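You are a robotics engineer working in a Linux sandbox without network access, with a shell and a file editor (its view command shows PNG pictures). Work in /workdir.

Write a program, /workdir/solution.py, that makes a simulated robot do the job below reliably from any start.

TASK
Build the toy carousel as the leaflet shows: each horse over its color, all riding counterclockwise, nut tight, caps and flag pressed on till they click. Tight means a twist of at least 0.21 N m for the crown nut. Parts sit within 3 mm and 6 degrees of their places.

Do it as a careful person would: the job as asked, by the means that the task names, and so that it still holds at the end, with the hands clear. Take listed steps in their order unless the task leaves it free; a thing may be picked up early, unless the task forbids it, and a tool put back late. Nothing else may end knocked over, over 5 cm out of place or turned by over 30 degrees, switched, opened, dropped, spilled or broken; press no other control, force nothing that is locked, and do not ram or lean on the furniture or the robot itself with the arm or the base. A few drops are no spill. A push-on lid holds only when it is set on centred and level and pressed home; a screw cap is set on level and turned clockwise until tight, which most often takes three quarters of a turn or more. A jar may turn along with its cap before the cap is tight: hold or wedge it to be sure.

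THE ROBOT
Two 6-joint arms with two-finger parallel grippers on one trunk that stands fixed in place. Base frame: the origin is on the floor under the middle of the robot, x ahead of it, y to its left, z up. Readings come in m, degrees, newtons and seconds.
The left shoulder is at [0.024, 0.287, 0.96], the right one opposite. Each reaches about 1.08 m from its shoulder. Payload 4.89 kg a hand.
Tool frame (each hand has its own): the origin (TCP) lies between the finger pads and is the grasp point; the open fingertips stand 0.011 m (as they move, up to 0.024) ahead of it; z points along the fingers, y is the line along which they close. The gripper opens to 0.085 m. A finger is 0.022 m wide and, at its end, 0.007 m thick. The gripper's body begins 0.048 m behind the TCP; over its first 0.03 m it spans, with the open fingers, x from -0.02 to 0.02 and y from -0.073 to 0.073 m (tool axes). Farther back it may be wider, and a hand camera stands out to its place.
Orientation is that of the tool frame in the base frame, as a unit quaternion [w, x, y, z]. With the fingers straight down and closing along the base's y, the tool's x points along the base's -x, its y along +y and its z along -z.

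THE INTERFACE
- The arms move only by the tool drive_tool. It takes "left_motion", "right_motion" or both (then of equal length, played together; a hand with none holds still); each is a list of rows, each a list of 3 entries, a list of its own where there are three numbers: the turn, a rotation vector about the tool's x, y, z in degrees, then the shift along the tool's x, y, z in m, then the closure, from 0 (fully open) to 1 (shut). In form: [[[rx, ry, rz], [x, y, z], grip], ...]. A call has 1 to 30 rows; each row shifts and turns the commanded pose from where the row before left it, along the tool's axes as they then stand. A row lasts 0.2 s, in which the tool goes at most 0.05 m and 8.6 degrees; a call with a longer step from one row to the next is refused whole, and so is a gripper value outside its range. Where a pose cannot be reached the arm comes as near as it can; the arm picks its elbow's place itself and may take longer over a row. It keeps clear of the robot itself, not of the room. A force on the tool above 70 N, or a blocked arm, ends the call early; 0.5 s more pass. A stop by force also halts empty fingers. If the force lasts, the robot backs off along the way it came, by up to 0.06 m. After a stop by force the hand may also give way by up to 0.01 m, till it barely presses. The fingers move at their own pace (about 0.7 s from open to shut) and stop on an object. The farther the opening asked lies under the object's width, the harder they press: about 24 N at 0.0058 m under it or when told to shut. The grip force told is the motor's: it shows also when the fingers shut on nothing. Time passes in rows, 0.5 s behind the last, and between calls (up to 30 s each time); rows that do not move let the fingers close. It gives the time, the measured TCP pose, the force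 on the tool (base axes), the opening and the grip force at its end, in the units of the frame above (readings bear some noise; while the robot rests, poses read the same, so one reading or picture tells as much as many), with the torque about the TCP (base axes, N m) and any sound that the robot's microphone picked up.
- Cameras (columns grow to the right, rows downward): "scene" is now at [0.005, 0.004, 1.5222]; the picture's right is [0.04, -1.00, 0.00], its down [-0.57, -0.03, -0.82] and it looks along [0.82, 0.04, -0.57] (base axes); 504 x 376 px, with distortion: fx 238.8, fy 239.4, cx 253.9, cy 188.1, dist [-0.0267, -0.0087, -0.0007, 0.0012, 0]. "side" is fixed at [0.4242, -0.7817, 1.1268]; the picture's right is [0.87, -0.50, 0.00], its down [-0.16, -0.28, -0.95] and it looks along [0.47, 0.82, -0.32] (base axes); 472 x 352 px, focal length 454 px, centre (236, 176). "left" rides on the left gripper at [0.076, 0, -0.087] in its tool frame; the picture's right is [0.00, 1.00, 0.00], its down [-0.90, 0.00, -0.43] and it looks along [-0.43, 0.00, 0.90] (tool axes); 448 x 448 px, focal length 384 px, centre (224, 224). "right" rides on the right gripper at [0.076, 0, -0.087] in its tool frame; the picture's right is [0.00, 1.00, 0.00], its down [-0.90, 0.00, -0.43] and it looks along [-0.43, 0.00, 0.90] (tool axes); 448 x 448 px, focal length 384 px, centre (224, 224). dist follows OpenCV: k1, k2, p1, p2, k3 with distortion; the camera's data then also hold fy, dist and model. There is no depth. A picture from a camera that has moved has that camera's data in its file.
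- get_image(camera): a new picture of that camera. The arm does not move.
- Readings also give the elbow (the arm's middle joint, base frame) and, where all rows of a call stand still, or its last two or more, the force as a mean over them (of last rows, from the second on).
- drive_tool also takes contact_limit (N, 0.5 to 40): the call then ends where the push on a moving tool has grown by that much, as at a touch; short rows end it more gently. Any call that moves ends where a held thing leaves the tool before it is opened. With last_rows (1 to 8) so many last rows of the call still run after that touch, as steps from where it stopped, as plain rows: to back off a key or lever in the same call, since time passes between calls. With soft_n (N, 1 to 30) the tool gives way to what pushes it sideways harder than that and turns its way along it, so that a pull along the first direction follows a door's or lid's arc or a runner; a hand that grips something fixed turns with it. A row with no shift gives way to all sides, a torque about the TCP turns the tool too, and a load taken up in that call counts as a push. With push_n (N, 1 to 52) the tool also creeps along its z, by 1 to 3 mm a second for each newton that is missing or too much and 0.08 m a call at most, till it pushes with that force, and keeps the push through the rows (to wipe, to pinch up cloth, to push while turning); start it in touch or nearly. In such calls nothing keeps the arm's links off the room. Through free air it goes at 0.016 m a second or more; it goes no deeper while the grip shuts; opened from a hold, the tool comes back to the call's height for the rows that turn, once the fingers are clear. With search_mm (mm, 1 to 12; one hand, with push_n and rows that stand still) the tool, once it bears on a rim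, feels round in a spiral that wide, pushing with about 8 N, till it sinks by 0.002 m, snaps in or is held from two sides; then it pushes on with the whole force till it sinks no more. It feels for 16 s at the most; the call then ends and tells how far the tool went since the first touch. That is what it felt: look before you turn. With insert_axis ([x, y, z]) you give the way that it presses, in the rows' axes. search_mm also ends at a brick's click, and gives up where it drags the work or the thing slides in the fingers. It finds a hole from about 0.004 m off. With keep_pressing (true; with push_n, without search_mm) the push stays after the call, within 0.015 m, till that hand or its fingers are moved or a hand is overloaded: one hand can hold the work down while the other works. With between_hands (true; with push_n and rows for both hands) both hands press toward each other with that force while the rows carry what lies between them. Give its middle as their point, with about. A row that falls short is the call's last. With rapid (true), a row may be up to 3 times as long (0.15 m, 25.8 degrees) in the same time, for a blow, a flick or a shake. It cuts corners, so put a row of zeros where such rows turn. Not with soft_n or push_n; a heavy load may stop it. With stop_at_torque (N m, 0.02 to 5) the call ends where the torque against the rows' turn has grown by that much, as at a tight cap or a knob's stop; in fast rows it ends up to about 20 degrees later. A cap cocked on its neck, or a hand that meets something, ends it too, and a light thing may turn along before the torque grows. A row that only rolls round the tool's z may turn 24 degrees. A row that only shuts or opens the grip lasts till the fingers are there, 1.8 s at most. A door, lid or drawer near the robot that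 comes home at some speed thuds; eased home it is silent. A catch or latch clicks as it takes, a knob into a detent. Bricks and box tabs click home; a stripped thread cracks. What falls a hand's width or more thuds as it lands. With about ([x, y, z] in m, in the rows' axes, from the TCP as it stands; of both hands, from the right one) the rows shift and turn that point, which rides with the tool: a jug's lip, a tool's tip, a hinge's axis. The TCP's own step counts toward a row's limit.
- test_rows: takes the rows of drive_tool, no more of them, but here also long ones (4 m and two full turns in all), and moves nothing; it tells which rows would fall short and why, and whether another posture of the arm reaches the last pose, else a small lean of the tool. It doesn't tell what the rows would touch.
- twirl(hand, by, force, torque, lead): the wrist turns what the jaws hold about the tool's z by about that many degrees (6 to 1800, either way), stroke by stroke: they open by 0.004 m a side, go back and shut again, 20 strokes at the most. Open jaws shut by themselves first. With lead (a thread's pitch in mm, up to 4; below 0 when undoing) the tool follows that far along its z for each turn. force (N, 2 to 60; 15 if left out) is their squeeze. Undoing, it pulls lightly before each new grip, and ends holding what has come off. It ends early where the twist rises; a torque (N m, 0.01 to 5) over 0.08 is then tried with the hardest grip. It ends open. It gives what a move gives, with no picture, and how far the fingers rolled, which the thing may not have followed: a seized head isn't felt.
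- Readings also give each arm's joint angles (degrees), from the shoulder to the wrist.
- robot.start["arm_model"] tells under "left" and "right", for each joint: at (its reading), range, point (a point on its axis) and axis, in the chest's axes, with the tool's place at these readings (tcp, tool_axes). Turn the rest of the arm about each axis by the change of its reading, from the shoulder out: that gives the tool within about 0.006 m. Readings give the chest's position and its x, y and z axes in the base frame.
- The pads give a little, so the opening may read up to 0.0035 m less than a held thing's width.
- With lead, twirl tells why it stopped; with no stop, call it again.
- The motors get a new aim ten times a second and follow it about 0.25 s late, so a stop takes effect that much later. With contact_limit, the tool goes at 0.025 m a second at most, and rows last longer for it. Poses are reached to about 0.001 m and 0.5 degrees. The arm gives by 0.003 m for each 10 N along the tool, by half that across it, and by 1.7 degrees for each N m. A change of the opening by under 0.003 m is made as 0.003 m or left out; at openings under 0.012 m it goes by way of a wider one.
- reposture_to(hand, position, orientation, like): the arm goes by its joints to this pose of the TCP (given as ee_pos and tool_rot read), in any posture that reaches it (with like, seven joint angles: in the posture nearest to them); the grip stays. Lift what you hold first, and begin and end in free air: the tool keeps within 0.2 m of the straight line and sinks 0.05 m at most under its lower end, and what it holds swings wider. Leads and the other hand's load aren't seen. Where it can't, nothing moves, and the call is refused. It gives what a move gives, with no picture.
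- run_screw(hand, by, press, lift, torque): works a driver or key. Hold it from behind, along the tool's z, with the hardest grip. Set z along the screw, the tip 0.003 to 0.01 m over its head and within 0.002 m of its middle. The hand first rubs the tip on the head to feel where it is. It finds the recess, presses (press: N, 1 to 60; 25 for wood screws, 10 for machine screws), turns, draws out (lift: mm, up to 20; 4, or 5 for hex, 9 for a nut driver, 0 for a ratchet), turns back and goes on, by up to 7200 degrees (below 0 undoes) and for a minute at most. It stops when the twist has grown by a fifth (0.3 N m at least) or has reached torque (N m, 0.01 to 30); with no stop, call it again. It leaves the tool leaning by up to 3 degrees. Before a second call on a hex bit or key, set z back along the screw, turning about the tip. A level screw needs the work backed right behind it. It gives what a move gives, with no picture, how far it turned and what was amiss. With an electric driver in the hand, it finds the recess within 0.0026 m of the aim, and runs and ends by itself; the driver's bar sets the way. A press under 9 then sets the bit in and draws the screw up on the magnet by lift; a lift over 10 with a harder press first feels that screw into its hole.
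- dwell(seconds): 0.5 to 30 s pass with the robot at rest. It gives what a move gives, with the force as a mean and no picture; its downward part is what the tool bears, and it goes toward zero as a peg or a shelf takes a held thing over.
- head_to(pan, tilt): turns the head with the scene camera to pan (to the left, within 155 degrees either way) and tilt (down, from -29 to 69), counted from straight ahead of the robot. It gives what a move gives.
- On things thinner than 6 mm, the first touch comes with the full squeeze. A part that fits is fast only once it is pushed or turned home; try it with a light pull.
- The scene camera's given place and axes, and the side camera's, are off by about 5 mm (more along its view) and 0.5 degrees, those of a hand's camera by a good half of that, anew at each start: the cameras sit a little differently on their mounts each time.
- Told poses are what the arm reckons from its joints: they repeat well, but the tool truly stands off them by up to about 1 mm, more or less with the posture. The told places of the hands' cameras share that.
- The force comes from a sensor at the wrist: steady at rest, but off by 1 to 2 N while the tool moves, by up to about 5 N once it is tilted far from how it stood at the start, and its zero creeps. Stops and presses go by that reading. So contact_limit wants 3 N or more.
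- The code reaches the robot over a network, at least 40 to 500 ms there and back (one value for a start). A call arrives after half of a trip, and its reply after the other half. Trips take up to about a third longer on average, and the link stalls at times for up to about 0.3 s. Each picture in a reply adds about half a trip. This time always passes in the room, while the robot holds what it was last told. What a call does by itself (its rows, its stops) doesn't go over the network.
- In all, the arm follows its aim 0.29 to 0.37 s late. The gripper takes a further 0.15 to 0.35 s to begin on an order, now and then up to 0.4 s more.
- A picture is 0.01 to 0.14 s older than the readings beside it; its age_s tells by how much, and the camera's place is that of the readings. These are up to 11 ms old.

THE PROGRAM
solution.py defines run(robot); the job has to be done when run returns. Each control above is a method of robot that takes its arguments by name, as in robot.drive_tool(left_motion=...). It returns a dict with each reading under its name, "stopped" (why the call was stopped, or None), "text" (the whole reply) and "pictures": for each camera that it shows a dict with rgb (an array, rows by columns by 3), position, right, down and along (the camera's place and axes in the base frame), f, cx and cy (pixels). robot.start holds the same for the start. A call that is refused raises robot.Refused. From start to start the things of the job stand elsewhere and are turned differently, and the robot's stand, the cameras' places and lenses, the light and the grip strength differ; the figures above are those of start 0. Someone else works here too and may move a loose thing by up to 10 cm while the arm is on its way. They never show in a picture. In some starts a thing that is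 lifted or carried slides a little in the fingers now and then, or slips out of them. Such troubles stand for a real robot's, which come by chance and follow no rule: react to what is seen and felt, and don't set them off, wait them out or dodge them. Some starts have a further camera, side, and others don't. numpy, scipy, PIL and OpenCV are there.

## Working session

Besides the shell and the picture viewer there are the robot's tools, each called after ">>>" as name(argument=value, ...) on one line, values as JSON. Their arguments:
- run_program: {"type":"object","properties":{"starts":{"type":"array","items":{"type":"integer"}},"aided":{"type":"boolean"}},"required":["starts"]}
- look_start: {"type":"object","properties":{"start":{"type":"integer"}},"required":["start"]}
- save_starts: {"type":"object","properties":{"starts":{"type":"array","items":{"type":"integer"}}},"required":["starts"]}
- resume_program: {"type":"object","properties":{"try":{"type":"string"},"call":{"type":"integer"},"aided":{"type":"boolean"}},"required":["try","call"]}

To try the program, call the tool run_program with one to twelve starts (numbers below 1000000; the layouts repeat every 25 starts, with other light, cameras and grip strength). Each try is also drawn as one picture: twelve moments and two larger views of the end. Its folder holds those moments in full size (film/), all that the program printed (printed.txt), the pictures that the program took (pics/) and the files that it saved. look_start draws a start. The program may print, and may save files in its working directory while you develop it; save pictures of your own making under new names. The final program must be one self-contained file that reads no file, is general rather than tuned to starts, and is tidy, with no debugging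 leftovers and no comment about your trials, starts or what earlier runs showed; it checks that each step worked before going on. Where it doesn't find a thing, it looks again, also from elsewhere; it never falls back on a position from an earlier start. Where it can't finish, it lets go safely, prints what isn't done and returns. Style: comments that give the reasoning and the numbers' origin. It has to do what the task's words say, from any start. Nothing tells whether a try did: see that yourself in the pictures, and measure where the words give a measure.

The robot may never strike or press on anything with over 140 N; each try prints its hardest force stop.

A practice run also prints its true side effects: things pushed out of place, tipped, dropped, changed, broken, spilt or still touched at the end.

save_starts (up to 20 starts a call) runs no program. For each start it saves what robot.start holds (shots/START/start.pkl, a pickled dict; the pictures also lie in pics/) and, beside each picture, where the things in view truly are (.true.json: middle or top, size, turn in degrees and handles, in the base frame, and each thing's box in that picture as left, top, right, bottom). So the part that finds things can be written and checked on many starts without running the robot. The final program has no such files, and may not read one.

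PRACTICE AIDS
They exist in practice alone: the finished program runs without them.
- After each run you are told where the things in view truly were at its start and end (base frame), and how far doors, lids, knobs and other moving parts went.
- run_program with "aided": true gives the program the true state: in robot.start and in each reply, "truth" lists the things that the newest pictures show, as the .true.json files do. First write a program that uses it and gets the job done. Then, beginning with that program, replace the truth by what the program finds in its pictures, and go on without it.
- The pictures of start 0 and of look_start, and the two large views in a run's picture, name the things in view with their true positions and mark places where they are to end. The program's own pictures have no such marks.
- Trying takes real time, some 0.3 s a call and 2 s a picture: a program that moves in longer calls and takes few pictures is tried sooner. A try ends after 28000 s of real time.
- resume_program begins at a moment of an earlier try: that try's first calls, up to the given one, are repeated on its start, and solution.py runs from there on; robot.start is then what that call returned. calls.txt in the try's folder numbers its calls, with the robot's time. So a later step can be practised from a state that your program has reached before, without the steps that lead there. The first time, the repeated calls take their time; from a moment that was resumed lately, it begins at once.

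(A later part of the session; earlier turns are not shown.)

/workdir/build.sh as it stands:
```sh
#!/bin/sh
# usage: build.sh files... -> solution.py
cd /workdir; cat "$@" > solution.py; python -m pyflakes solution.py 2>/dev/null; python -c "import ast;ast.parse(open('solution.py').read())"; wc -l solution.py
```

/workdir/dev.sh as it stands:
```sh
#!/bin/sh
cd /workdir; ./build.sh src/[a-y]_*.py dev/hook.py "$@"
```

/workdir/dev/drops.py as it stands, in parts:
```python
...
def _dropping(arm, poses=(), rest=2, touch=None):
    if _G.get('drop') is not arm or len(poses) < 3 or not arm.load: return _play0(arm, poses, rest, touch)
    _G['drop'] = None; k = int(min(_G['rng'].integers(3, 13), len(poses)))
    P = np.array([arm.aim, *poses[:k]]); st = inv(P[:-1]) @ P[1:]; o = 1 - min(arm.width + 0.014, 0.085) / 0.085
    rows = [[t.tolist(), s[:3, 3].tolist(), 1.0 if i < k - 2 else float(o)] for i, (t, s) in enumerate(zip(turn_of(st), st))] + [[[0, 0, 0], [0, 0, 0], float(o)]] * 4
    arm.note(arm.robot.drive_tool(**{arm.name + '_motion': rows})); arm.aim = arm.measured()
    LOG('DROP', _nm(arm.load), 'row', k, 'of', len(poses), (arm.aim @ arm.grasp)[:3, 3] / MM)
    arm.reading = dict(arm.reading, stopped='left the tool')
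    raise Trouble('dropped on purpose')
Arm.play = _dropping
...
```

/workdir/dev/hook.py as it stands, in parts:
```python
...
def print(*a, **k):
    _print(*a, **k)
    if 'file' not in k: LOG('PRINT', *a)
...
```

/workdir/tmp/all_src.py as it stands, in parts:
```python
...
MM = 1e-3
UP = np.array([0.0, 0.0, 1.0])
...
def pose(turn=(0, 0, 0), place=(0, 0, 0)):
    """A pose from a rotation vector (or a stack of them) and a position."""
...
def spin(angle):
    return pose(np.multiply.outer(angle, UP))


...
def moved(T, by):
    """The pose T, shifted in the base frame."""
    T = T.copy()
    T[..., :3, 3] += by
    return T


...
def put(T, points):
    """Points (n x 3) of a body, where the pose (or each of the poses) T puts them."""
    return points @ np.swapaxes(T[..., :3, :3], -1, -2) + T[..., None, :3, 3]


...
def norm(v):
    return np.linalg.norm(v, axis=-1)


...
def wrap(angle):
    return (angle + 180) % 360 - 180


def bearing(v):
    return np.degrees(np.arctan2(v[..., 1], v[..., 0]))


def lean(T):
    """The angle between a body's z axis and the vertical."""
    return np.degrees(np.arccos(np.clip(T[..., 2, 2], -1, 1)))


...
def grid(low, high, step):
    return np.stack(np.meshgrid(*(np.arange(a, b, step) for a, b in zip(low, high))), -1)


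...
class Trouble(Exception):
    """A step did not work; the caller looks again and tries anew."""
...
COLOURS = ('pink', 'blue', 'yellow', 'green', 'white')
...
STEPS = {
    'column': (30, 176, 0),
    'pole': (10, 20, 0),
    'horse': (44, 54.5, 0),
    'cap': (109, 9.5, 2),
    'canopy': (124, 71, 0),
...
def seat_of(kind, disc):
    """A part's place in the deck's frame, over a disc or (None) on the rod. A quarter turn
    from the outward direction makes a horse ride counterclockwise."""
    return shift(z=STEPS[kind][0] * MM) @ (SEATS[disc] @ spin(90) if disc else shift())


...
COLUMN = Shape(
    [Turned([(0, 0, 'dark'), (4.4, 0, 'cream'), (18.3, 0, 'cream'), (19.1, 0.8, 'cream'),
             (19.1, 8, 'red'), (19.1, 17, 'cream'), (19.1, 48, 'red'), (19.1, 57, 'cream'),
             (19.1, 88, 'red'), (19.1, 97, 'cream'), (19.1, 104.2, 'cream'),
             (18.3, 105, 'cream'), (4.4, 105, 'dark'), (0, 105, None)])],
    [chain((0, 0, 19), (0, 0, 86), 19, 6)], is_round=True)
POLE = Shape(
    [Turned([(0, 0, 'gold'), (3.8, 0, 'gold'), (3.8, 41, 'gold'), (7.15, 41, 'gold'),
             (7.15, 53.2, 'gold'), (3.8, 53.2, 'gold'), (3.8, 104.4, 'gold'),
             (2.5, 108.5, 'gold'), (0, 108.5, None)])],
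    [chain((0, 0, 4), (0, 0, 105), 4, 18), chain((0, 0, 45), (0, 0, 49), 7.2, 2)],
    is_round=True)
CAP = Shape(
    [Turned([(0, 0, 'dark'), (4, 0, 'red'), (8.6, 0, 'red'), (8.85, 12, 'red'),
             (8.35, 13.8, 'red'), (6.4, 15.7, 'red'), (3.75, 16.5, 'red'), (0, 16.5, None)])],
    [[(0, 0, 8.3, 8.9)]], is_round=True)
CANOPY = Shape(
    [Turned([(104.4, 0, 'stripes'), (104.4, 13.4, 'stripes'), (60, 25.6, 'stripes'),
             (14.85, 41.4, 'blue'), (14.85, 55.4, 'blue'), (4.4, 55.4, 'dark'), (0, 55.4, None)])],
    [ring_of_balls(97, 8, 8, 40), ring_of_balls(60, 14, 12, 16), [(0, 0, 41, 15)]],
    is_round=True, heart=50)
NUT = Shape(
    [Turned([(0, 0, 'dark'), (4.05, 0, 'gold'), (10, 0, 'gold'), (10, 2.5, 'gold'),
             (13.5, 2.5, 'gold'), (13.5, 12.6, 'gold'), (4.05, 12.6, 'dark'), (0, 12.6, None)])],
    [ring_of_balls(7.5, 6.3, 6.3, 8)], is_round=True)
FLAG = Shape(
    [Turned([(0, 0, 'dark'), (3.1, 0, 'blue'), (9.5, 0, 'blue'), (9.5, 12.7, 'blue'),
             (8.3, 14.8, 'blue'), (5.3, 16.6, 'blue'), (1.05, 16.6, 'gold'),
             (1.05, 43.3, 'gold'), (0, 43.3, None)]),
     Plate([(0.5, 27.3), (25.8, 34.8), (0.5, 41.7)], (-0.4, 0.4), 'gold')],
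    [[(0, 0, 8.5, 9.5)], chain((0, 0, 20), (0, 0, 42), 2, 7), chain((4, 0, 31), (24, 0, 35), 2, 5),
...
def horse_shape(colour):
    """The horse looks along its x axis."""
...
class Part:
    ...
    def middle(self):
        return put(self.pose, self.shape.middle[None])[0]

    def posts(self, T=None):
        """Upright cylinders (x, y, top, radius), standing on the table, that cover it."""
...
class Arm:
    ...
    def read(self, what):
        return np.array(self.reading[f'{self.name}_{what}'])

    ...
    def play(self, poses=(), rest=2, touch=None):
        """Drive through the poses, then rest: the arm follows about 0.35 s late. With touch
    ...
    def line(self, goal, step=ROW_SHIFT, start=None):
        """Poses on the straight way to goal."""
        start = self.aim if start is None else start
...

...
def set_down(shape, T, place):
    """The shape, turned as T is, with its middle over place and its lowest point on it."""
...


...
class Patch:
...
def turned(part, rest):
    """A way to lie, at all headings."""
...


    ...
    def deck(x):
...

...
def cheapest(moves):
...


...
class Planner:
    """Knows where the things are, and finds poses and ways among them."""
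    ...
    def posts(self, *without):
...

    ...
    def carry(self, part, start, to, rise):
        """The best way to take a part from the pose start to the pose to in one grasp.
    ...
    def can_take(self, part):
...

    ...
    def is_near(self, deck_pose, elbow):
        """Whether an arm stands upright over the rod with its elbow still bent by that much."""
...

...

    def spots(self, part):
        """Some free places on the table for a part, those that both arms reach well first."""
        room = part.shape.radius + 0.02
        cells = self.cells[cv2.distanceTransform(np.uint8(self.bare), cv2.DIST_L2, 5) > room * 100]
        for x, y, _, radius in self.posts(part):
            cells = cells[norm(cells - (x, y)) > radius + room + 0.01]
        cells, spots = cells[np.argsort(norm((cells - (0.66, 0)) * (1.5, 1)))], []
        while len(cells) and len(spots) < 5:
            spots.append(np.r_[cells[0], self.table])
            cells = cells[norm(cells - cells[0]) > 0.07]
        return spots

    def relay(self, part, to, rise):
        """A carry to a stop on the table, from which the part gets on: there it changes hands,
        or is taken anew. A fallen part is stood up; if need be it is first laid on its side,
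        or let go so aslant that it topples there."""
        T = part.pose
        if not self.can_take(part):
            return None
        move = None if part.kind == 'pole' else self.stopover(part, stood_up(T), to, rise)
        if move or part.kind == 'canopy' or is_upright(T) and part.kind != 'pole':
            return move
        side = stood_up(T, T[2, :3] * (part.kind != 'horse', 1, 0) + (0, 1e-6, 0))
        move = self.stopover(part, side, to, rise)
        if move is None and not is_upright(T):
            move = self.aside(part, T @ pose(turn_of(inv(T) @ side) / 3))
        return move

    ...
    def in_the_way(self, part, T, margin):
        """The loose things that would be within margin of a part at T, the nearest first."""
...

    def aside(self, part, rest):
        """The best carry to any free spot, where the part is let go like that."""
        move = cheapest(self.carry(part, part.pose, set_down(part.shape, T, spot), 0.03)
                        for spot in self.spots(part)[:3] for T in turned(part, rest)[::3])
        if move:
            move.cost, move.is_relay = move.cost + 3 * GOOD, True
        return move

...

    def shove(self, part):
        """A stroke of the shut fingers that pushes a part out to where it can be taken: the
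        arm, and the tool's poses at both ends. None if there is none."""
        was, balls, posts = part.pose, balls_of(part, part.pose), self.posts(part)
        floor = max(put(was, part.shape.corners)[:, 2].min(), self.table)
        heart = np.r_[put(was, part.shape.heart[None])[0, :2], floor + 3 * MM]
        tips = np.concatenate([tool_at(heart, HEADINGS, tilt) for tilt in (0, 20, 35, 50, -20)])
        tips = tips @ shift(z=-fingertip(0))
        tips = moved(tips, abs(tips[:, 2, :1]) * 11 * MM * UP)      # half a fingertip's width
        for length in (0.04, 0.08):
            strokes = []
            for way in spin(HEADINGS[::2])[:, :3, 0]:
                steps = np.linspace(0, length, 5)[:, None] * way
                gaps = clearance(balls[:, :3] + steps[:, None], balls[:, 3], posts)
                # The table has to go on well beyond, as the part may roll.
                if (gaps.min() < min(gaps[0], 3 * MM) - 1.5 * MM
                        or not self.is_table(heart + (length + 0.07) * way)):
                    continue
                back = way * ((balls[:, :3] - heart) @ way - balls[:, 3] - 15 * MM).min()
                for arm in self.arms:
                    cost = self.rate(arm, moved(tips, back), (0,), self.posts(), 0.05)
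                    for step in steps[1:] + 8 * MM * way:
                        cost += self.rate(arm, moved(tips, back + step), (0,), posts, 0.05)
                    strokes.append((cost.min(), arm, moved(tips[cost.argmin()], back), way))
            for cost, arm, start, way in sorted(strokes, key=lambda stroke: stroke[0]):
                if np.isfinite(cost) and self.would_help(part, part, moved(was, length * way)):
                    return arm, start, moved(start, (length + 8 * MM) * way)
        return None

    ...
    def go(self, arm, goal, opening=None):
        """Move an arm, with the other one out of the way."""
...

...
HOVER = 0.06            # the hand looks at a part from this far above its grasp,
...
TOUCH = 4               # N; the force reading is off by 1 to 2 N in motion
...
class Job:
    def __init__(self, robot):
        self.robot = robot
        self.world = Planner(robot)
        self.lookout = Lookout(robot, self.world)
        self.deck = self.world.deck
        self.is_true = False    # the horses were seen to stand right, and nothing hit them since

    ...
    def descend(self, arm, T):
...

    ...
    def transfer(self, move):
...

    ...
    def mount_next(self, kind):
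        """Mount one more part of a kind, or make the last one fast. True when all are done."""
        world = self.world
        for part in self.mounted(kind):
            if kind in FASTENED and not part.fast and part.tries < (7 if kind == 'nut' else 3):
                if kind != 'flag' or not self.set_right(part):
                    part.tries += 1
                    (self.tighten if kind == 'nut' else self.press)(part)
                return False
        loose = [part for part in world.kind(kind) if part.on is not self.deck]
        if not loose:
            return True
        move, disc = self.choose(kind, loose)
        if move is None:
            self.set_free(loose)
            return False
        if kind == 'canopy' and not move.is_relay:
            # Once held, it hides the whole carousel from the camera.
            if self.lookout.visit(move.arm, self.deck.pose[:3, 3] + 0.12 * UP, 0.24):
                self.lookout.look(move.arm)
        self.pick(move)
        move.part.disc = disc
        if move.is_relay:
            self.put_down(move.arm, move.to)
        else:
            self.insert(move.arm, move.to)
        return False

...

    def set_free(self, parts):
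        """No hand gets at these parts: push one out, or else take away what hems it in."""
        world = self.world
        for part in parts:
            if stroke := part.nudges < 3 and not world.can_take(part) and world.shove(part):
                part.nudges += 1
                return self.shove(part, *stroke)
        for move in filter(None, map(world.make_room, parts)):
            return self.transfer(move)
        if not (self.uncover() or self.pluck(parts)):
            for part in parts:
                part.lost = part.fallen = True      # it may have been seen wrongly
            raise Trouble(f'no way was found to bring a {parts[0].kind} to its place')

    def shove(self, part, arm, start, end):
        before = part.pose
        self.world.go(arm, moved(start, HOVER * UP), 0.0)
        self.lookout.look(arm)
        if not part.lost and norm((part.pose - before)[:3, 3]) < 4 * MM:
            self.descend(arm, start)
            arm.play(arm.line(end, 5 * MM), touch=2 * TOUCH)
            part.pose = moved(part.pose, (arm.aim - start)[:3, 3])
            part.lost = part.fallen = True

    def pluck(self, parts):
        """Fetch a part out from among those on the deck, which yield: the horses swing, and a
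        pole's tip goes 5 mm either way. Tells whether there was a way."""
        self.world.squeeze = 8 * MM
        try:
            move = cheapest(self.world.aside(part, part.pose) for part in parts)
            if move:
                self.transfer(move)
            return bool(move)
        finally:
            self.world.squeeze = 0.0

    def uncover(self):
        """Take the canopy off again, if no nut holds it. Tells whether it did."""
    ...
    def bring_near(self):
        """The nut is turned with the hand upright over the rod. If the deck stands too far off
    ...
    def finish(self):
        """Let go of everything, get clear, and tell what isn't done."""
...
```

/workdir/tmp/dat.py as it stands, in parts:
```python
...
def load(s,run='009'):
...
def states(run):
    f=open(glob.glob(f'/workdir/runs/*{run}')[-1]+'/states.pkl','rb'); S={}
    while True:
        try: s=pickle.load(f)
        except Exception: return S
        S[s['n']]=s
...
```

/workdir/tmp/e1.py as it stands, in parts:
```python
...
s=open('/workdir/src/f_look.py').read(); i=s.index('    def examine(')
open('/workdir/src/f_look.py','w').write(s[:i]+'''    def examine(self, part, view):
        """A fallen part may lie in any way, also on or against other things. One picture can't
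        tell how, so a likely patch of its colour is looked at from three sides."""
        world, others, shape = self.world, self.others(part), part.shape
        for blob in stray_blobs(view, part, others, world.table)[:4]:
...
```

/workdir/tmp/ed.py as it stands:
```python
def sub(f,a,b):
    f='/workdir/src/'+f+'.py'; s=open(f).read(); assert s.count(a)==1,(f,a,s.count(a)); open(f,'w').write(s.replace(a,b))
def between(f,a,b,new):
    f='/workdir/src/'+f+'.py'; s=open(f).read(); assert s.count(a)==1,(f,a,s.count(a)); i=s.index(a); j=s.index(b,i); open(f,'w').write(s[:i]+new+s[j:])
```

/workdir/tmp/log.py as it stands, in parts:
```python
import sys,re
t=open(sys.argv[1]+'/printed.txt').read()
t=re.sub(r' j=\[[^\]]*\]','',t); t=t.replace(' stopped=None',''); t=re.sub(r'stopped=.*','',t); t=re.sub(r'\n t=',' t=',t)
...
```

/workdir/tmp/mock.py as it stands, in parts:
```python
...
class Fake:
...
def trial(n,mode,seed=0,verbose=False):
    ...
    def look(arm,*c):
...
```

```bash
cd /workdir/tmp; export OMP_NUM_THREADS=1; cat > v9.py <<'EOF'
import mock,sys
from mock import *
oa=Planner.aside
def a(s,p,r):
    t=time.process_time(); m=oa(s,p,r); print('aside',p.name,p.pose[:3,3],'deck',s.deck.pose[:3,3],m and m.to[:3,3],s.can_take(p),len(s.spots(p)),'%.0fs'%(time.process_time()-t),file=sys.stderr); return m
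Planner.aside=a
trial(6,'moved',0,True)
EOF
timeout 100 python v9.py 2>&1 | tail -30; sed -n '/def bring_near/,/def finish/p' ../src/g_job.py
```

```text
aside flag [0.76 0.1  0.75] deck [0.87 0.04 0.74] None False 5 18s
aside flag [0.76 0.1  0.75] deck [0.87 0.04 0.74] None False 5 20s
aside flag [0.76 0.1  0.75] deck [0.87 0.04 0.74] None False 5 18s
aside flag [0.76 0.1  0.75] deck [0.87 0.04 0.74] None False 5 19s
    def bring_near(self):
        """The nut is turned with the hand upright over the rod. If the deck stands too far off
        for that, it is carried the least way that will do; small things in that way go first."""
        world, deck = self.world, self.deck

        def cost(T):
            return norm(T[:2, 3] - deck.pose[:2, 3]) + sum(
                0.015 if p.shape.radius < 0.06 else 2 for p in world.in_the_way(deck, T, 12 * MM))

        if world.is_near(deck.pose, 15):
            return True
        if world.canopy.on:
            return not self.uncover()
        places = [moved(deck.pose, np.r_[by, 0])
                  for by in grid((-0.16, -0.08), (0, 0.085), 0.008).reshape(-1, 2)]
        to = min((T for T in places if world.is_near(T, 20)), key=cost, default=None)
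        if to is None:
            return True
        world.caution = [deck.posts(to)]
        moves = [world.aside(part, part.pose) for part in world.in_the_way(deck, to, 12 * MM)]
        world.caution = []
        move = cheapest(moves or [world.carry(deck, deck.pose, to, 0.03)])
        if move:
            self.transfer(move)
        return move is None

    def finish(self):
```

```bash
cd /workdir/tmp; cat > e13.py <<'EOF'
from ed import *
between('g_job','    def bring_near(self):','    def finish(self):','''    def bring_near(self):
        """The nut is turned with the hand upright over the rod. If the deck stands too far off
        for that, it is carried the least way that will do; parts in that way go first."""
        def cost(T):
            things = world.in_the_way(deck, T, 12 * MM)
            way = norm((T - deck.pose)[:2, 3]) + sum(p.shape.radius for p in things)
            return np.inf if world.rack in things else way

        world, deck = self.world, self.deck
        if world.is_near(deck.pose, 15):
            return True
        if world.canopy.on:
            return not self.uncover()
        places = [moved(deck.pose, np.r_[by, 0])
                  for by in grid((-0.16, -0.08), (0, 0.085), 0.008).reshape(-1, 2)]
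        to = min((T for T in places if world.is_near(T, 20)), key=cost, default=None)
        if to is None or np.isinf(cost(to)):
            return True
        things = world.in_the_way(deck, to, 12 * MM)
        move = cheapest([world.aside(part, part.pose, deck.posts(to)) for part in things]
                        or [world.carry(deck, deck.pose, to, 0.03)])
        if move:
            self.transfer(move)
        return not (move or any(map(self.shove, things)))

''')
between('g_job','    def set_free(self, parts):','    def pluck(self, parts):','''    def set_free(self, parts):
        """No hand gets at these parts: push one out, or else take away what hems it in."""
        if any(map(self.shove, parts)):
            return
        move = next(filter(None, map(self.world.make_room, parts)), None)
        if move:
            self.transfer(move)
        elif not (self.uncover() or self.pluck(parts)):
            for part in parts:
                part.lost = part.fallen = True      # it may have been seen wrongly
            raise Trouble(f'no way was found to bring a {parts[0].kind} to its place')

    def shove(self, part):
        """Push a part out of a tight place. Tells whether there was a way."""
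        world, before = self.world, part.pose
        stroke = part.nudges < 3 and not world.can_take(part) and world.stroke(part)
        if not stroke:
            return False
        part.nudges += 1
        arm, start, end = stroke
        world.go(arm, moved(start, HOVER * UP), 0.0)
        self.lookout.look(arm)
        if not part.lost and norm((part.pose - before)[:3, 3]) < 4 * MM:
            self.descend(arm, start)
            arm.play(arm.line(end, 5 * MM), touch=2 * TOUCH)
            part.pose = moved(part.pose, (arm.aim - start)[:3, 3])
            part.lost = part.fallen = True
        return True

''')
sub('e_plan','def shove(self, part):','def stroke(self, part):')
sub('e_plan','''    def spots(self, part):
        """Some free places on the table for a part, those that both arms reach well first."""''','''    def spots(self, part, reserved=()):
        """Some places on the table for a part that are free, also of the reserved posts; those
        that both arms reach well come first."""''')
sub('e_plan','for x, y, _, radius in self.posts(part):\n            cells','for x, y, _, radius in [*self.posts(part), *reserved]:\n            cells')
between('e_plan','    def aside(self, part, rest):','        if move:\n            move.cost, move.is_relay','''    def aside(self, part, rest, reserved=()):
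        """The best carry to any free spot, where the part is let go like that."""
        spots = self.spots(part, reserved)[:3] if self.can_take(part) else []
        move = cheapest(self.carry(part, part.pose, set_down(part.shape, T, spot), 0.03)
                        for spot in spots for T in turned(part, rest)[::3])
''')
EOF
python e13.py; sed -i "s/^_wrap(Job, 'shove'.*/_wrap(Planner, 'stroke', after=lambda s, r, dt, p: LOG('SHOVE', _nm(p), r and (r[0].name, r[1][:3, 3] \/ MM, (r[2] - r[1])[:3, 3] \/ MM, 'tilt %.0f' % (180 - lean(r[1])))))/" ../dev/drops.py; tail -2 ../dev/drops.py
export OMP_NUM_THREADS=1; (sleep 3; timeout 560 python mock.py moved 18 32 v > m1.txt 2>&1 &) ; timeout 560 python mock.py moved 6 18 v 2>&1 | tail -20; sleep 5; tail -20 m1.txt
```

```text
_wrap(Planner, 'stroke', after=lambda s, r, dt, p: LOG('SHOVE', _nm(p), r and (r[0].name, r[1][:3, 3] / MM, (r[2] - r[1])[:3, 3] / MM, 'tilt %.0f' % (180 - lean(r[1])))))
_wrap(Job, 'uncover', after=lambda s, r, dt: r and LOG('UNCOVER')); _wrap(Job, 'pluck', after=lambda s, r, dt, p: LOG('PLUCK', r))
6 0 OK  deck [0.87 0.04] -> [-0.02 -0.01] t648 cpu57 fla~:r50 dec:l0 fla~:l15 []
7 0 OK  deck [ 0.79 -0.01] -> [0. 0.] t558 cpu23 fla~:l12 []
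18 0 OK  deck [0.81 0.16] -> [0. 0.] t574 cpu26 fla~:r13 []
19 0 OK  deck [0.89 0.  ] -> [-0.05  0.02] t598 cpu38 dec:l1 hor~:r6 fla~:l13 []
20 0 OK  deck [ 0.82 -0.01] -> [0. 0.] t554 cpu26 fla~:r13 []
21 0 OK  deck [0.77 0.11] -> [0. 0.] t593 cpu25 fla~:r15 []
22 0 OK  deck [0.87 0.15] -> [0. 0.] t600 cpu35 hor~:r6 fla~:l13 []
23 0 OK  deck [ 0.88 -0.05] -> [-0.02 -0.01] t572 cpu25 dec:r0 fla~:l12 []
24 0 OK  deck [0.88 0.08] -> [-0.02 -0.  ] t611 cpu29 dec:l0 fla~:r12 []
0 1 OK  deck [0.79 0.14] -> [0. 0.] t581 cpu22 fla~:l14 []
1 1 OK  deck [0.85 0.1 ] -> [-0.03 -0.02] t646 cpu85 hor~:r9 dec:l0 fla~:l26 fla~:r12 []
2 1 OK  deck [0.79 0.06] -> [0. 0.] t561 cpu24 fla~:l12 []
3 1 OK  deck [0.74 0.05] -> [0. 0.] t575 cpu25 fla~:l13 []
4 1 OK  deck [0.76 0.01] -> [0. 0.] t555 cpu24 fla~:l12 []
5 1 OK  deck [ 0.84 -0.07] -> [-0.    0.04] t576 cpu27 dec:r0 fla~:l12 []
6 1 OK  deck [0.89 0.04] -> [-0.04 -0.01] t626 cpu40 dec:l0 hor~:r6 fla~:l12 []
moved 14 of 14
```

```bash
cd /workdir/tmp; export OMP_NUM_THREADS=1; cat > v9.py <<'EOF'
import mock,sys
from mock import *
def wrapf(c,n):
    f=getattr(c,n)
    def g(s,p,*a,**k):
        t=time.process_time(); m=f(s,p,*a,**k); q=p[0] if isinstance(p,list) else p
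        print(n,q.name,q.pose[:3,3],lean(q.pose).round(),bearing(q.pose[:2,2]).round(),'deck',getattr(s,'deck').pose[:3,3],m and getattr(m,'to',np.eye(4))[:3,3],'%.0fs'%(time.process_time()-t),file=sys.stderr); return m
    setattr(c,n,g)
for n in ('aside','stroke','make_room','relay'): wrapf(Planner,n)
trial(int(sys.argv[1]),'moved',0,True)
EOF
timeout 200 python v9.py 8 2>&1 | tail -30
```

```text
relay pink horse [ 0.64 -0.1   0.74] 0.0 0.0 deck [0.88 0.11 0.74] None 104s
aside cap [ 0.71 -0.19  0.74] 0.0 0.0 deck [0.88 0.11 0.74] [ 0.7  -0.06  0.74] 3s
make_room pink horse [ 0.64 -0.1   0.74] 0.0 0.0 deck [0.88 0.11 0.74] [ 0.7  -0.06  0.74] 3s
```

```bash
cd /workdir/tmp; cat > e14.py <<'EOF'
from ed import *
sub('e_plan','''        if not self.can_take(part):
            return None
        move = None if''','''        if not (self.can_take(part) and self.carry(part, to, to, rise)):
            return None
        move = None if''')
sub('g_job','''        if move is None:
            self.set_free(loose)
            return False
''','''        if move is None:
            if self.bend < 45 and all(map(world.can_take, loose)):
                self.bend += 10     # it is their places that no hand gets to
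            else:
                self.set_free(loose)
            return False
''')
sub('g_job','''        self.is_true = False    # the horses''','''        self.bend = 15          # degrees that an elbow is to have left with the hand over the rod
        self.is_true = False    # the horses''')
sub('g_job','if world.is_near(deck.pose, 15):','if world.is_near(deck.pose, self.bend):')
sub('g_job','if world.is_near(T, 20))','if world.is_near(T, self.bend + 5))')
sub('g_job','''        """The nut is turned with the hand upright over the rod. If the deck stands too far off
        for that, it is carried''','''        """The nut is turned with the hand upright over the rod. If the deck stands too far off
        for that, it is carried''')
EOF
python e14.py; export OMP_NUM_THREADS=1; (sleep 3; timeout 560 python mock.py moved 32 46 v > m1.txt 2>&1 &) ; timeout 560 python mock.py moved 8 18 v 2>&1 | tail -20; sleep 5; tail -20 m1.txt
```

```text
8 0 OK  deck [0.88 0.11] -> [-0.02  0.  ] t580 cpu35 dec:l0 fla~:l13 []
9 0 OK  deck [0.88 0.08] -> [-0.02  0.  ] t638 cpu41 dec:l0 hor~:r6 fla~:l13 []
10 0 OK  deck [0.84 0.08] -> [0. 0.] t586 cpu37 hor~:r6 fla~:r13 []
11 0 OK  deck [0.89 0.  ] -> [-0.05 -0.02] t616 cpu25 dec:r1 fla~:r14 []
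12 0 OK  deck [ 0.83 -0.03] -> [0. 0.] t614 cpu60 hor~:r7 fla~:l13 fla~:l12 []
13 0 OK  deck [ 0.79 -0.02] -> [0. 0.] t578 cpu24 fla~:l16 []
14 0 OK  deck [0.75 0.09] -> [0. 0.] t596 cpu25 fla~:l13 []
15 0 OK  deck [0.89 0.01] -> [-0.04 -0.06] t589 cpu25 dec:r1 fla~:l13 []
16 0 OK  deck [0.87 0.1 ] -> [0. 0.] t592 cpu25 fla~:l12 []
17 0 OK  deck [ 0.87 -0.11] -> [0. 0.] t561 cpu22 fla~:l13 []
moved 10 of 10
7 1 OK  deck [ 0.78 -0.05] -> [0. 0.] t570 cpu22 fla~:l14 []
8 1 OK  deck [0.88 0.08] -> [-0.02  0.02] t630 cpu49 dec:l0 hor~:r8 fla~:l12 []
9 1 OK  deck [0.76 0.08] -> [0. 0.] t604 cpu24 fla~:l13 []
10 1 OK  deck [0.75 0.02] -> [0. 0.] t570 cpu25 fla~:l13 []
11 1 OK  deck [ 0.87 -0.05] -> [-0.04  0.03] t652 cpu44 dec:r0 hor~:r6 dec:r0 fla~:l12 []
12 1 OK  deck [ 0.9  -0.04] -> [-0.03 -0.03] t610 cpu60 dec:r1 hor~:r8 fla~:l27 []
13 1 OK  deck [0.83 0.02] -> [0. 0.] t562 cpu24 fla~:l14 []
14 1 OK  deck [0.87 0.15] -> [0. 0.] t586 cpu25 fla~:r14 []
15 1 OK  deck [ 0.77 -0.1 ] -> [0. 0.] t585 cpu26 fla~:l13 []
```

```bash
cd /workdir/tmp; cat m1.txt | tail -8; pgrep -af mock.py; cd /workdir; cp -r src src_v5; ./dev.sh dev/drops.py; sed -n '/def build/,/# -- Taking/p' src/g_job.py
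```

```text
14 1 OK  deck [0.87 0.15] -> [0. 0.] t586 cpu25 fla~:r14 []
15 1 OK  deck [ 0.77 -0.1 ] -> [0. 0.] t585 cpu26 fla~:l13 []
16 1 OK  deck [0.88 0.1 ] -> [-0.02 -0.01] t634 cpu38 dec:l0 hor~:r6 fla~:r12 []
17 1 OK  deck [ 0.86 -0.04] -> [-0.01 -0.01] t576 cpu26 dec:r0 fla~:l12 []
18 1 OK  deck [0.74 0.11] -> [0. 0.] t629 cpu57 hor~:r6 fla~:l16 fla~:r12 []
19 1 OK  deck [ 0.89 -0.  ] -> [-0.06  0.02] t595 cpu27 dec:l1 fla~:l12 []
20 1 OK  deck [ 0.81 -0.01] -> [0. 0.] t563 cpu24 fla~:r13 []
moved 14 of 14
2418 solution.py
    def build(self):
        """Go on step by step. After trouble, look and try anew, a dozen times for each part."""
        self.lookout.survey()
        troubles = Counter()
        for _ in range(150):
            try:
                self.empty_hands()
                self.find_lost()
                if self.advance():
                    return
            except (Trouble, self.robot.Refused) as trouble:
                print(f'Trouble: {trouble}')
                done = sum(part.on is self.deck for part in self.world.parts)
                troubles[done] += 1
                if troubles[done] > 11:
                    raise
        raise Trouble('no headway')

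    def advance(self):
        """Work at the first of the leaflet's steps that isn't done. True when all are."""
        if not self.bring_near():
            return False
        for kind in STEPS:
            if kind == 'canopy' and not self.true_up():
                return False
            if not self.mount_next(kind):
                return False
        return True

    def find_lost(self):
        """What is nowhere to be seen may have got under the canopy."""
        try:
            self.lookout.find_lost()
        except Trouble:
            if not self.uncover():
                raise
            self.lookout.find_lost()

    # -- Taking and setting down --------------------------------------------------------
```

```bash
cd /workdir/tmp; python - <<'EOF'
import pickle
t=pickle.load(open('/workdir/runs/018_start48/end_scene.pkl','rb'))
for a in t[:5]: print(a)
print([a['name'] for a in t])
EOF
ls /workdir/runs/018_start48; cat tr3.py | head -30
```

```text
{'name': 'carousel deck', 'centre': [0.861, -0.116, 0.843], 'size': [0.212, 0.212, 0.206], 'yaw': 8.0, 'tilt': 0, 'foot_top_z': [0.74, 0.946]}
{'name': 'center column', 'centre': [0.862, -0.116, 0.822], 'size': [0.036, 0.038, 0.105], 'yaw': 170.0, 'tilt': 0, 'foot_top_z': [0.77, 0.875]}
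{'name': 'horse pole', 'centre': [0.932, -0.129, 0.804], 'size': [0.015, 0.015, 0.108], 'yaw': -132.0, 'tilt': 0, 'foot_top_z': [0.75, 0.858]}
{'name': 'carousel horse', 'centre': [0.871, -0.188, 0.816], 'size': [0.075, 0.016, 0.065], 'yaw': 7.0, 'tilt': 0, 'foot_top_z': [0.784, 0.849]}
{'name': 'horse pole', 'centre': [0.895, -0.053, 0.804], 'size': [0.015, 0.015, 0.108], 'yaw': -138.0, 'tilt': 0, 'foot_top_z': [0.75, 0.858]}
['carousel deck', 'center column', 'horse pole', 'carousel horse', 'horse pole', 'carousel horse', 'horse pole', 'carousel horse', 'horse pole', 'carousel horse', 'horse pole', 'carousel horse', 'striped canopy', 'pole cap', 'pole cap', 'pole cap']
calls.txt
dev.txt
end_scene.pkl
end_side.pkl
film
film.png
pics
printed.txt
solution.py
states.pkl
"""lean history of the five poles: tilt (direction of the horse's offset relative to its heading)"""
from dat import *
import re
for run in sys.argv[1:]:
    S=states(run); log=open(glob.glob(f'/workdir/runs/*{run}')[-1]+'/dev.txt').read().split('\n'); ctx={}; cur=''
    for l in log:
        m=re.search(r'(PLAN \S+ \S+ \S+|TRUE UP \w+|TIGHTEN|PRESS \S+)',l)
        if m: cur=m.group(1)
        m=re.search(r'look#(\d+)',l)
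        if m: ctx[int(m.group(1))]=cur
    hist={c:[] for c in COLOURS}; D=None
    for n,s in S.items():
        for a in s['truth'] or []:
            if 'deck' in a['name']: D=moved(spin(a['yaw']),np.r_[a['centre'][:2],0.74])
        if D is None: continue
        for c in COLOURS:
            P=D@seat_of('horse',c); A=[a for a in s['truth'] or [] if norm(np.array(a['centre'][:2])-P[:2,3])<0.008 and a['centre'][2]<0.82]
            H=[a for a in A if a['name']=='carousel horse']
            if not A: continue
            a=(H or A)[0]; off=(np.array(a['centre'])-P[:3,3])@P[:3,:3]; y=wrap(a['yaw']-bearing(P[:2,0])) if H else 0
            k=(a['tilt'],round(y/4))
            if not hist[c] or hist[c][-1][0]!=k: hist[c].append((k,'#%d[%s] t%d%s'%(n,ctx.get(n,'').replace('PLAN ','')[:11],a['tilt'],'(%.0f,%.0f)'%tuple(off[:2]/MM)*(a['tilt']>1)+(' y%.0f'%y)*int(abs(y)>2))))
    print(run)
    for c in COLOURS: print('  ',c,' '.join(h[1] for h in hist[c][1:]))
```

```bash
cd /workdir/tmp; cat > chk.py <<'EOF'
"""python chk.py 020 : last truth seen at every seat, against the tolerances"""
from dat import *
import os
NAME=dict(column='center column',pole='horse pole',horse='carousel horse',cap='pole cap',canopy='striped canopy',nut='crown nut',flag='carousel flag')
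SH=dict(column=COLUMN,pole=POLE,horse=horse_shape('pink'),cap=CAP,canopy=CANOPY,nut=NUT,flag=FLAG)
for d in sorted(sum((glob.glob(f'/workdir/runs/{a}*') for a in sys.argv[1:]),[])):
    if not os.path.exists(d+'/states.pkl'): continue
    L=[s['truth'] for s in states(os.path.basename(d)).values()]+[pickle.load(open(f,'rb')) for f in glob.glob(d+'/end_*.pkl')]
    D=None; last={}
    for t in filter(None,L):
        for a in t:
            if 'deck' in a['name']: D=moved(spin(a['yaw']),np.r_[a['centre'][:2],0.74])
        if D is None: continue
        for k in STEPS:
            for c in (COLOURS if k in('pole','horse','cap') else [None]):
                P=D@seat_of(k,c); m=put(P,SH[k].middle[None])[0]
                for a in t:
                    if a['name']==NAME[k] and norm(np.array(a['centre'])-m)<0.02:
                        e=(np.array(a['centre'])-m)/MM; last[k,c]=(norm(e[:2]),e[2],a['tilt'] if k!='column' else min(a['tilt'],180-a['tilt']),wrap(a['yaw']-bearing(P[:2,0])) if k in('horse','flag') else 0)
    out=[];bad=[]
    for k in STEPS:
        v=np.array([last[q] for q in last if q[0]==k]).reshape(-1,4); n=5 if k in('pole','horse','cap') else 1
        if len(v)<n: bad.append(f'{k}:{len(v)}/{n}')
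        if len(v):
            w=v[abs(v).argmax(0),range(4)]; out.append('%s %.0f/%.0f/t%d'%(k[:3],w[0],w[1],w[2])+(' y%.0f'%w[3])*(k in('horse','flag')))
            if w[0]>2.8 or abs(w[1])>1.8 or w[2]>2 or abs(w[3])>4.5: bad.append(k)
    pr=[l for l in open(d+'/printed.txt').read().split('\n') if l and 'on purpose' not in l]
    print(os.path.basename(d),'BAD '+' '.join(bad) if bad else 'ok ',' | '.join(out),list(dict.fromkeys(pr)) or '')
EOF
OMP_NUM_THREADS=1 python chk.py 016 018; cd ..; ./dev.sh
```

```text
016_start25 BAD flag:0/1 col 1/-1/t0 | pol 1/-0/t0 | hor 1/-1/t0 y1 | cap 1/-0/t0 | can 0/0/t0 | nut 0/0/t0 
016_start26 BAD cap:4/5 flag:0/1 col 0/-1/t0 | pol 2/-0/t1 | hor 1/-1/t1 y2 | cap 3/1/t1 | can 1/0/t0 | nut 0/0/t0 ['Trouble: the green horse slipped out of the fingers', 'Trouble: the flag has to be taken in another way']
016_start30 BAD cap:3/5 col 1/-1/t0 | pol 1/-0/t0 | hor 1/-1/t0 y-1 | cap 0/-0/t0 | can 1/0/t0 | nut 0/0/t0 | fla 0/0/t0 y0 ['Trouble: the column slipped out of the fingers']
016_start31 BAD column:0/1 pole:0/5 horse:0/5 cap:0/5 canopy:0/1 nut:0/1 flag:0/1  ['Trouble: the column slipped out of the fingers', 'Trouble: no way was found to bring a column to its place', 'Giving up: no way was found to bring a column to its place', 'Not done: column (1 of 1).', 'Not done: pole (5 of 5).', 'Not done: horse (5 of 5).', 'Not done: cap (5 of 5).', 'Not done: canopy (1 of 1).', 'Not done: nut (1 of 1).', 'Not done: flag (1 of 1).']
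016_start32 BAD cap:3/5 nut:0/1 flag:0/1 col 1/-1/t0 | pol 1/-0/t0 | hor 1/-1/t0 y2 | cap 1/-0/t0 | can 1/0/t0 
016_start33 BAD nut:0/1 flag:0/1 col 1/-1/t0 | pol 2/-0/t0 | hor 1/-1/t0 y1 | cap 2/-0/t0 | can 0/0/t0 ['Trouble: the carousel is not where it was', 'Trouble: the flag has to be taken in another way']
018_start43 BAD pole horse cap:4/5 cap nut:0/1 flag:0/1 col 1/-1/t0 | pol 3/-0/t3 | hor 3/-1/t3 y10 | cap 5/-0/t3 | can 0/0/t0 ['Trouble: no way was found to bring a flag to its place', 'Giving up: no way was found to bring a flag to its place', 'Not done: flag (1 of 1).']
018_start44 BAD horse cap:3/5 nut:0/1 flag:0/1 col 1/-1/t0 | pol 1/-0/t0 | hor 1/-1/t0 y-79 | cap 1/-0/t0 | can 1/0/t0 ['Trouble: the nut was not found', 'Giving up: the nut was not found', 'Not done: nut (1 of 1).', 'Not done: flag (1 of 1).']
018_start45 BAD cap:4/5 col 0/-1/t0 | pol 2/-0/t1 | hor 3/-1/t1 y-2 | cap 3/1/t1 | can 1/0/t0 | nut 0/0/t0 | fla 1/0/t0 y0 ['Trouble: the white horse slipped out of the fingers']
018_start46 BAD pole horse cap:3/5 col 0/-1/t0 | pol 3/-0/t3 | hor 2/-1/t3 y-3 | cap 2/1/t0 | can 0/0/t0 | nut 0/0/t0 | fla 0/0/t0 y0 ['Trouble: no way was found to bring a cap to its place', 'Trouble: the fingers missed the nut']
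018_start47 BAD horse cap:2/5 canopy:0/1 nut:0/1 flag:0/1 col 1/-1/t0 | pol 1/-0/t1 | hor 2/-1/t1 y-17 | cap 1/-0/t0 ['Trouble: no way was found to bring a cap to its place', 'Giving up: no way was found to bring a cap to its place', 'Not done: cap (1 of 5).', 'Not done: canopy (1 of 1).', 'Not done: nut (1 of 1).', 'Not done: flag (1 of 1).']
018_start48 BAD cap:4/5 col 1/-1/t0 | pol 1/-0/t1 | hor 2/-1/t1 y-1 | cap 2/1/t1 | can 1/0/t0 | nut 0/0/t0 | fla 1/0/t0 y0 ['Trouble: stopped in row 4 (right hand): the held thing left the tool; the commanded pose is now the measured one']
2392 solution.py
```

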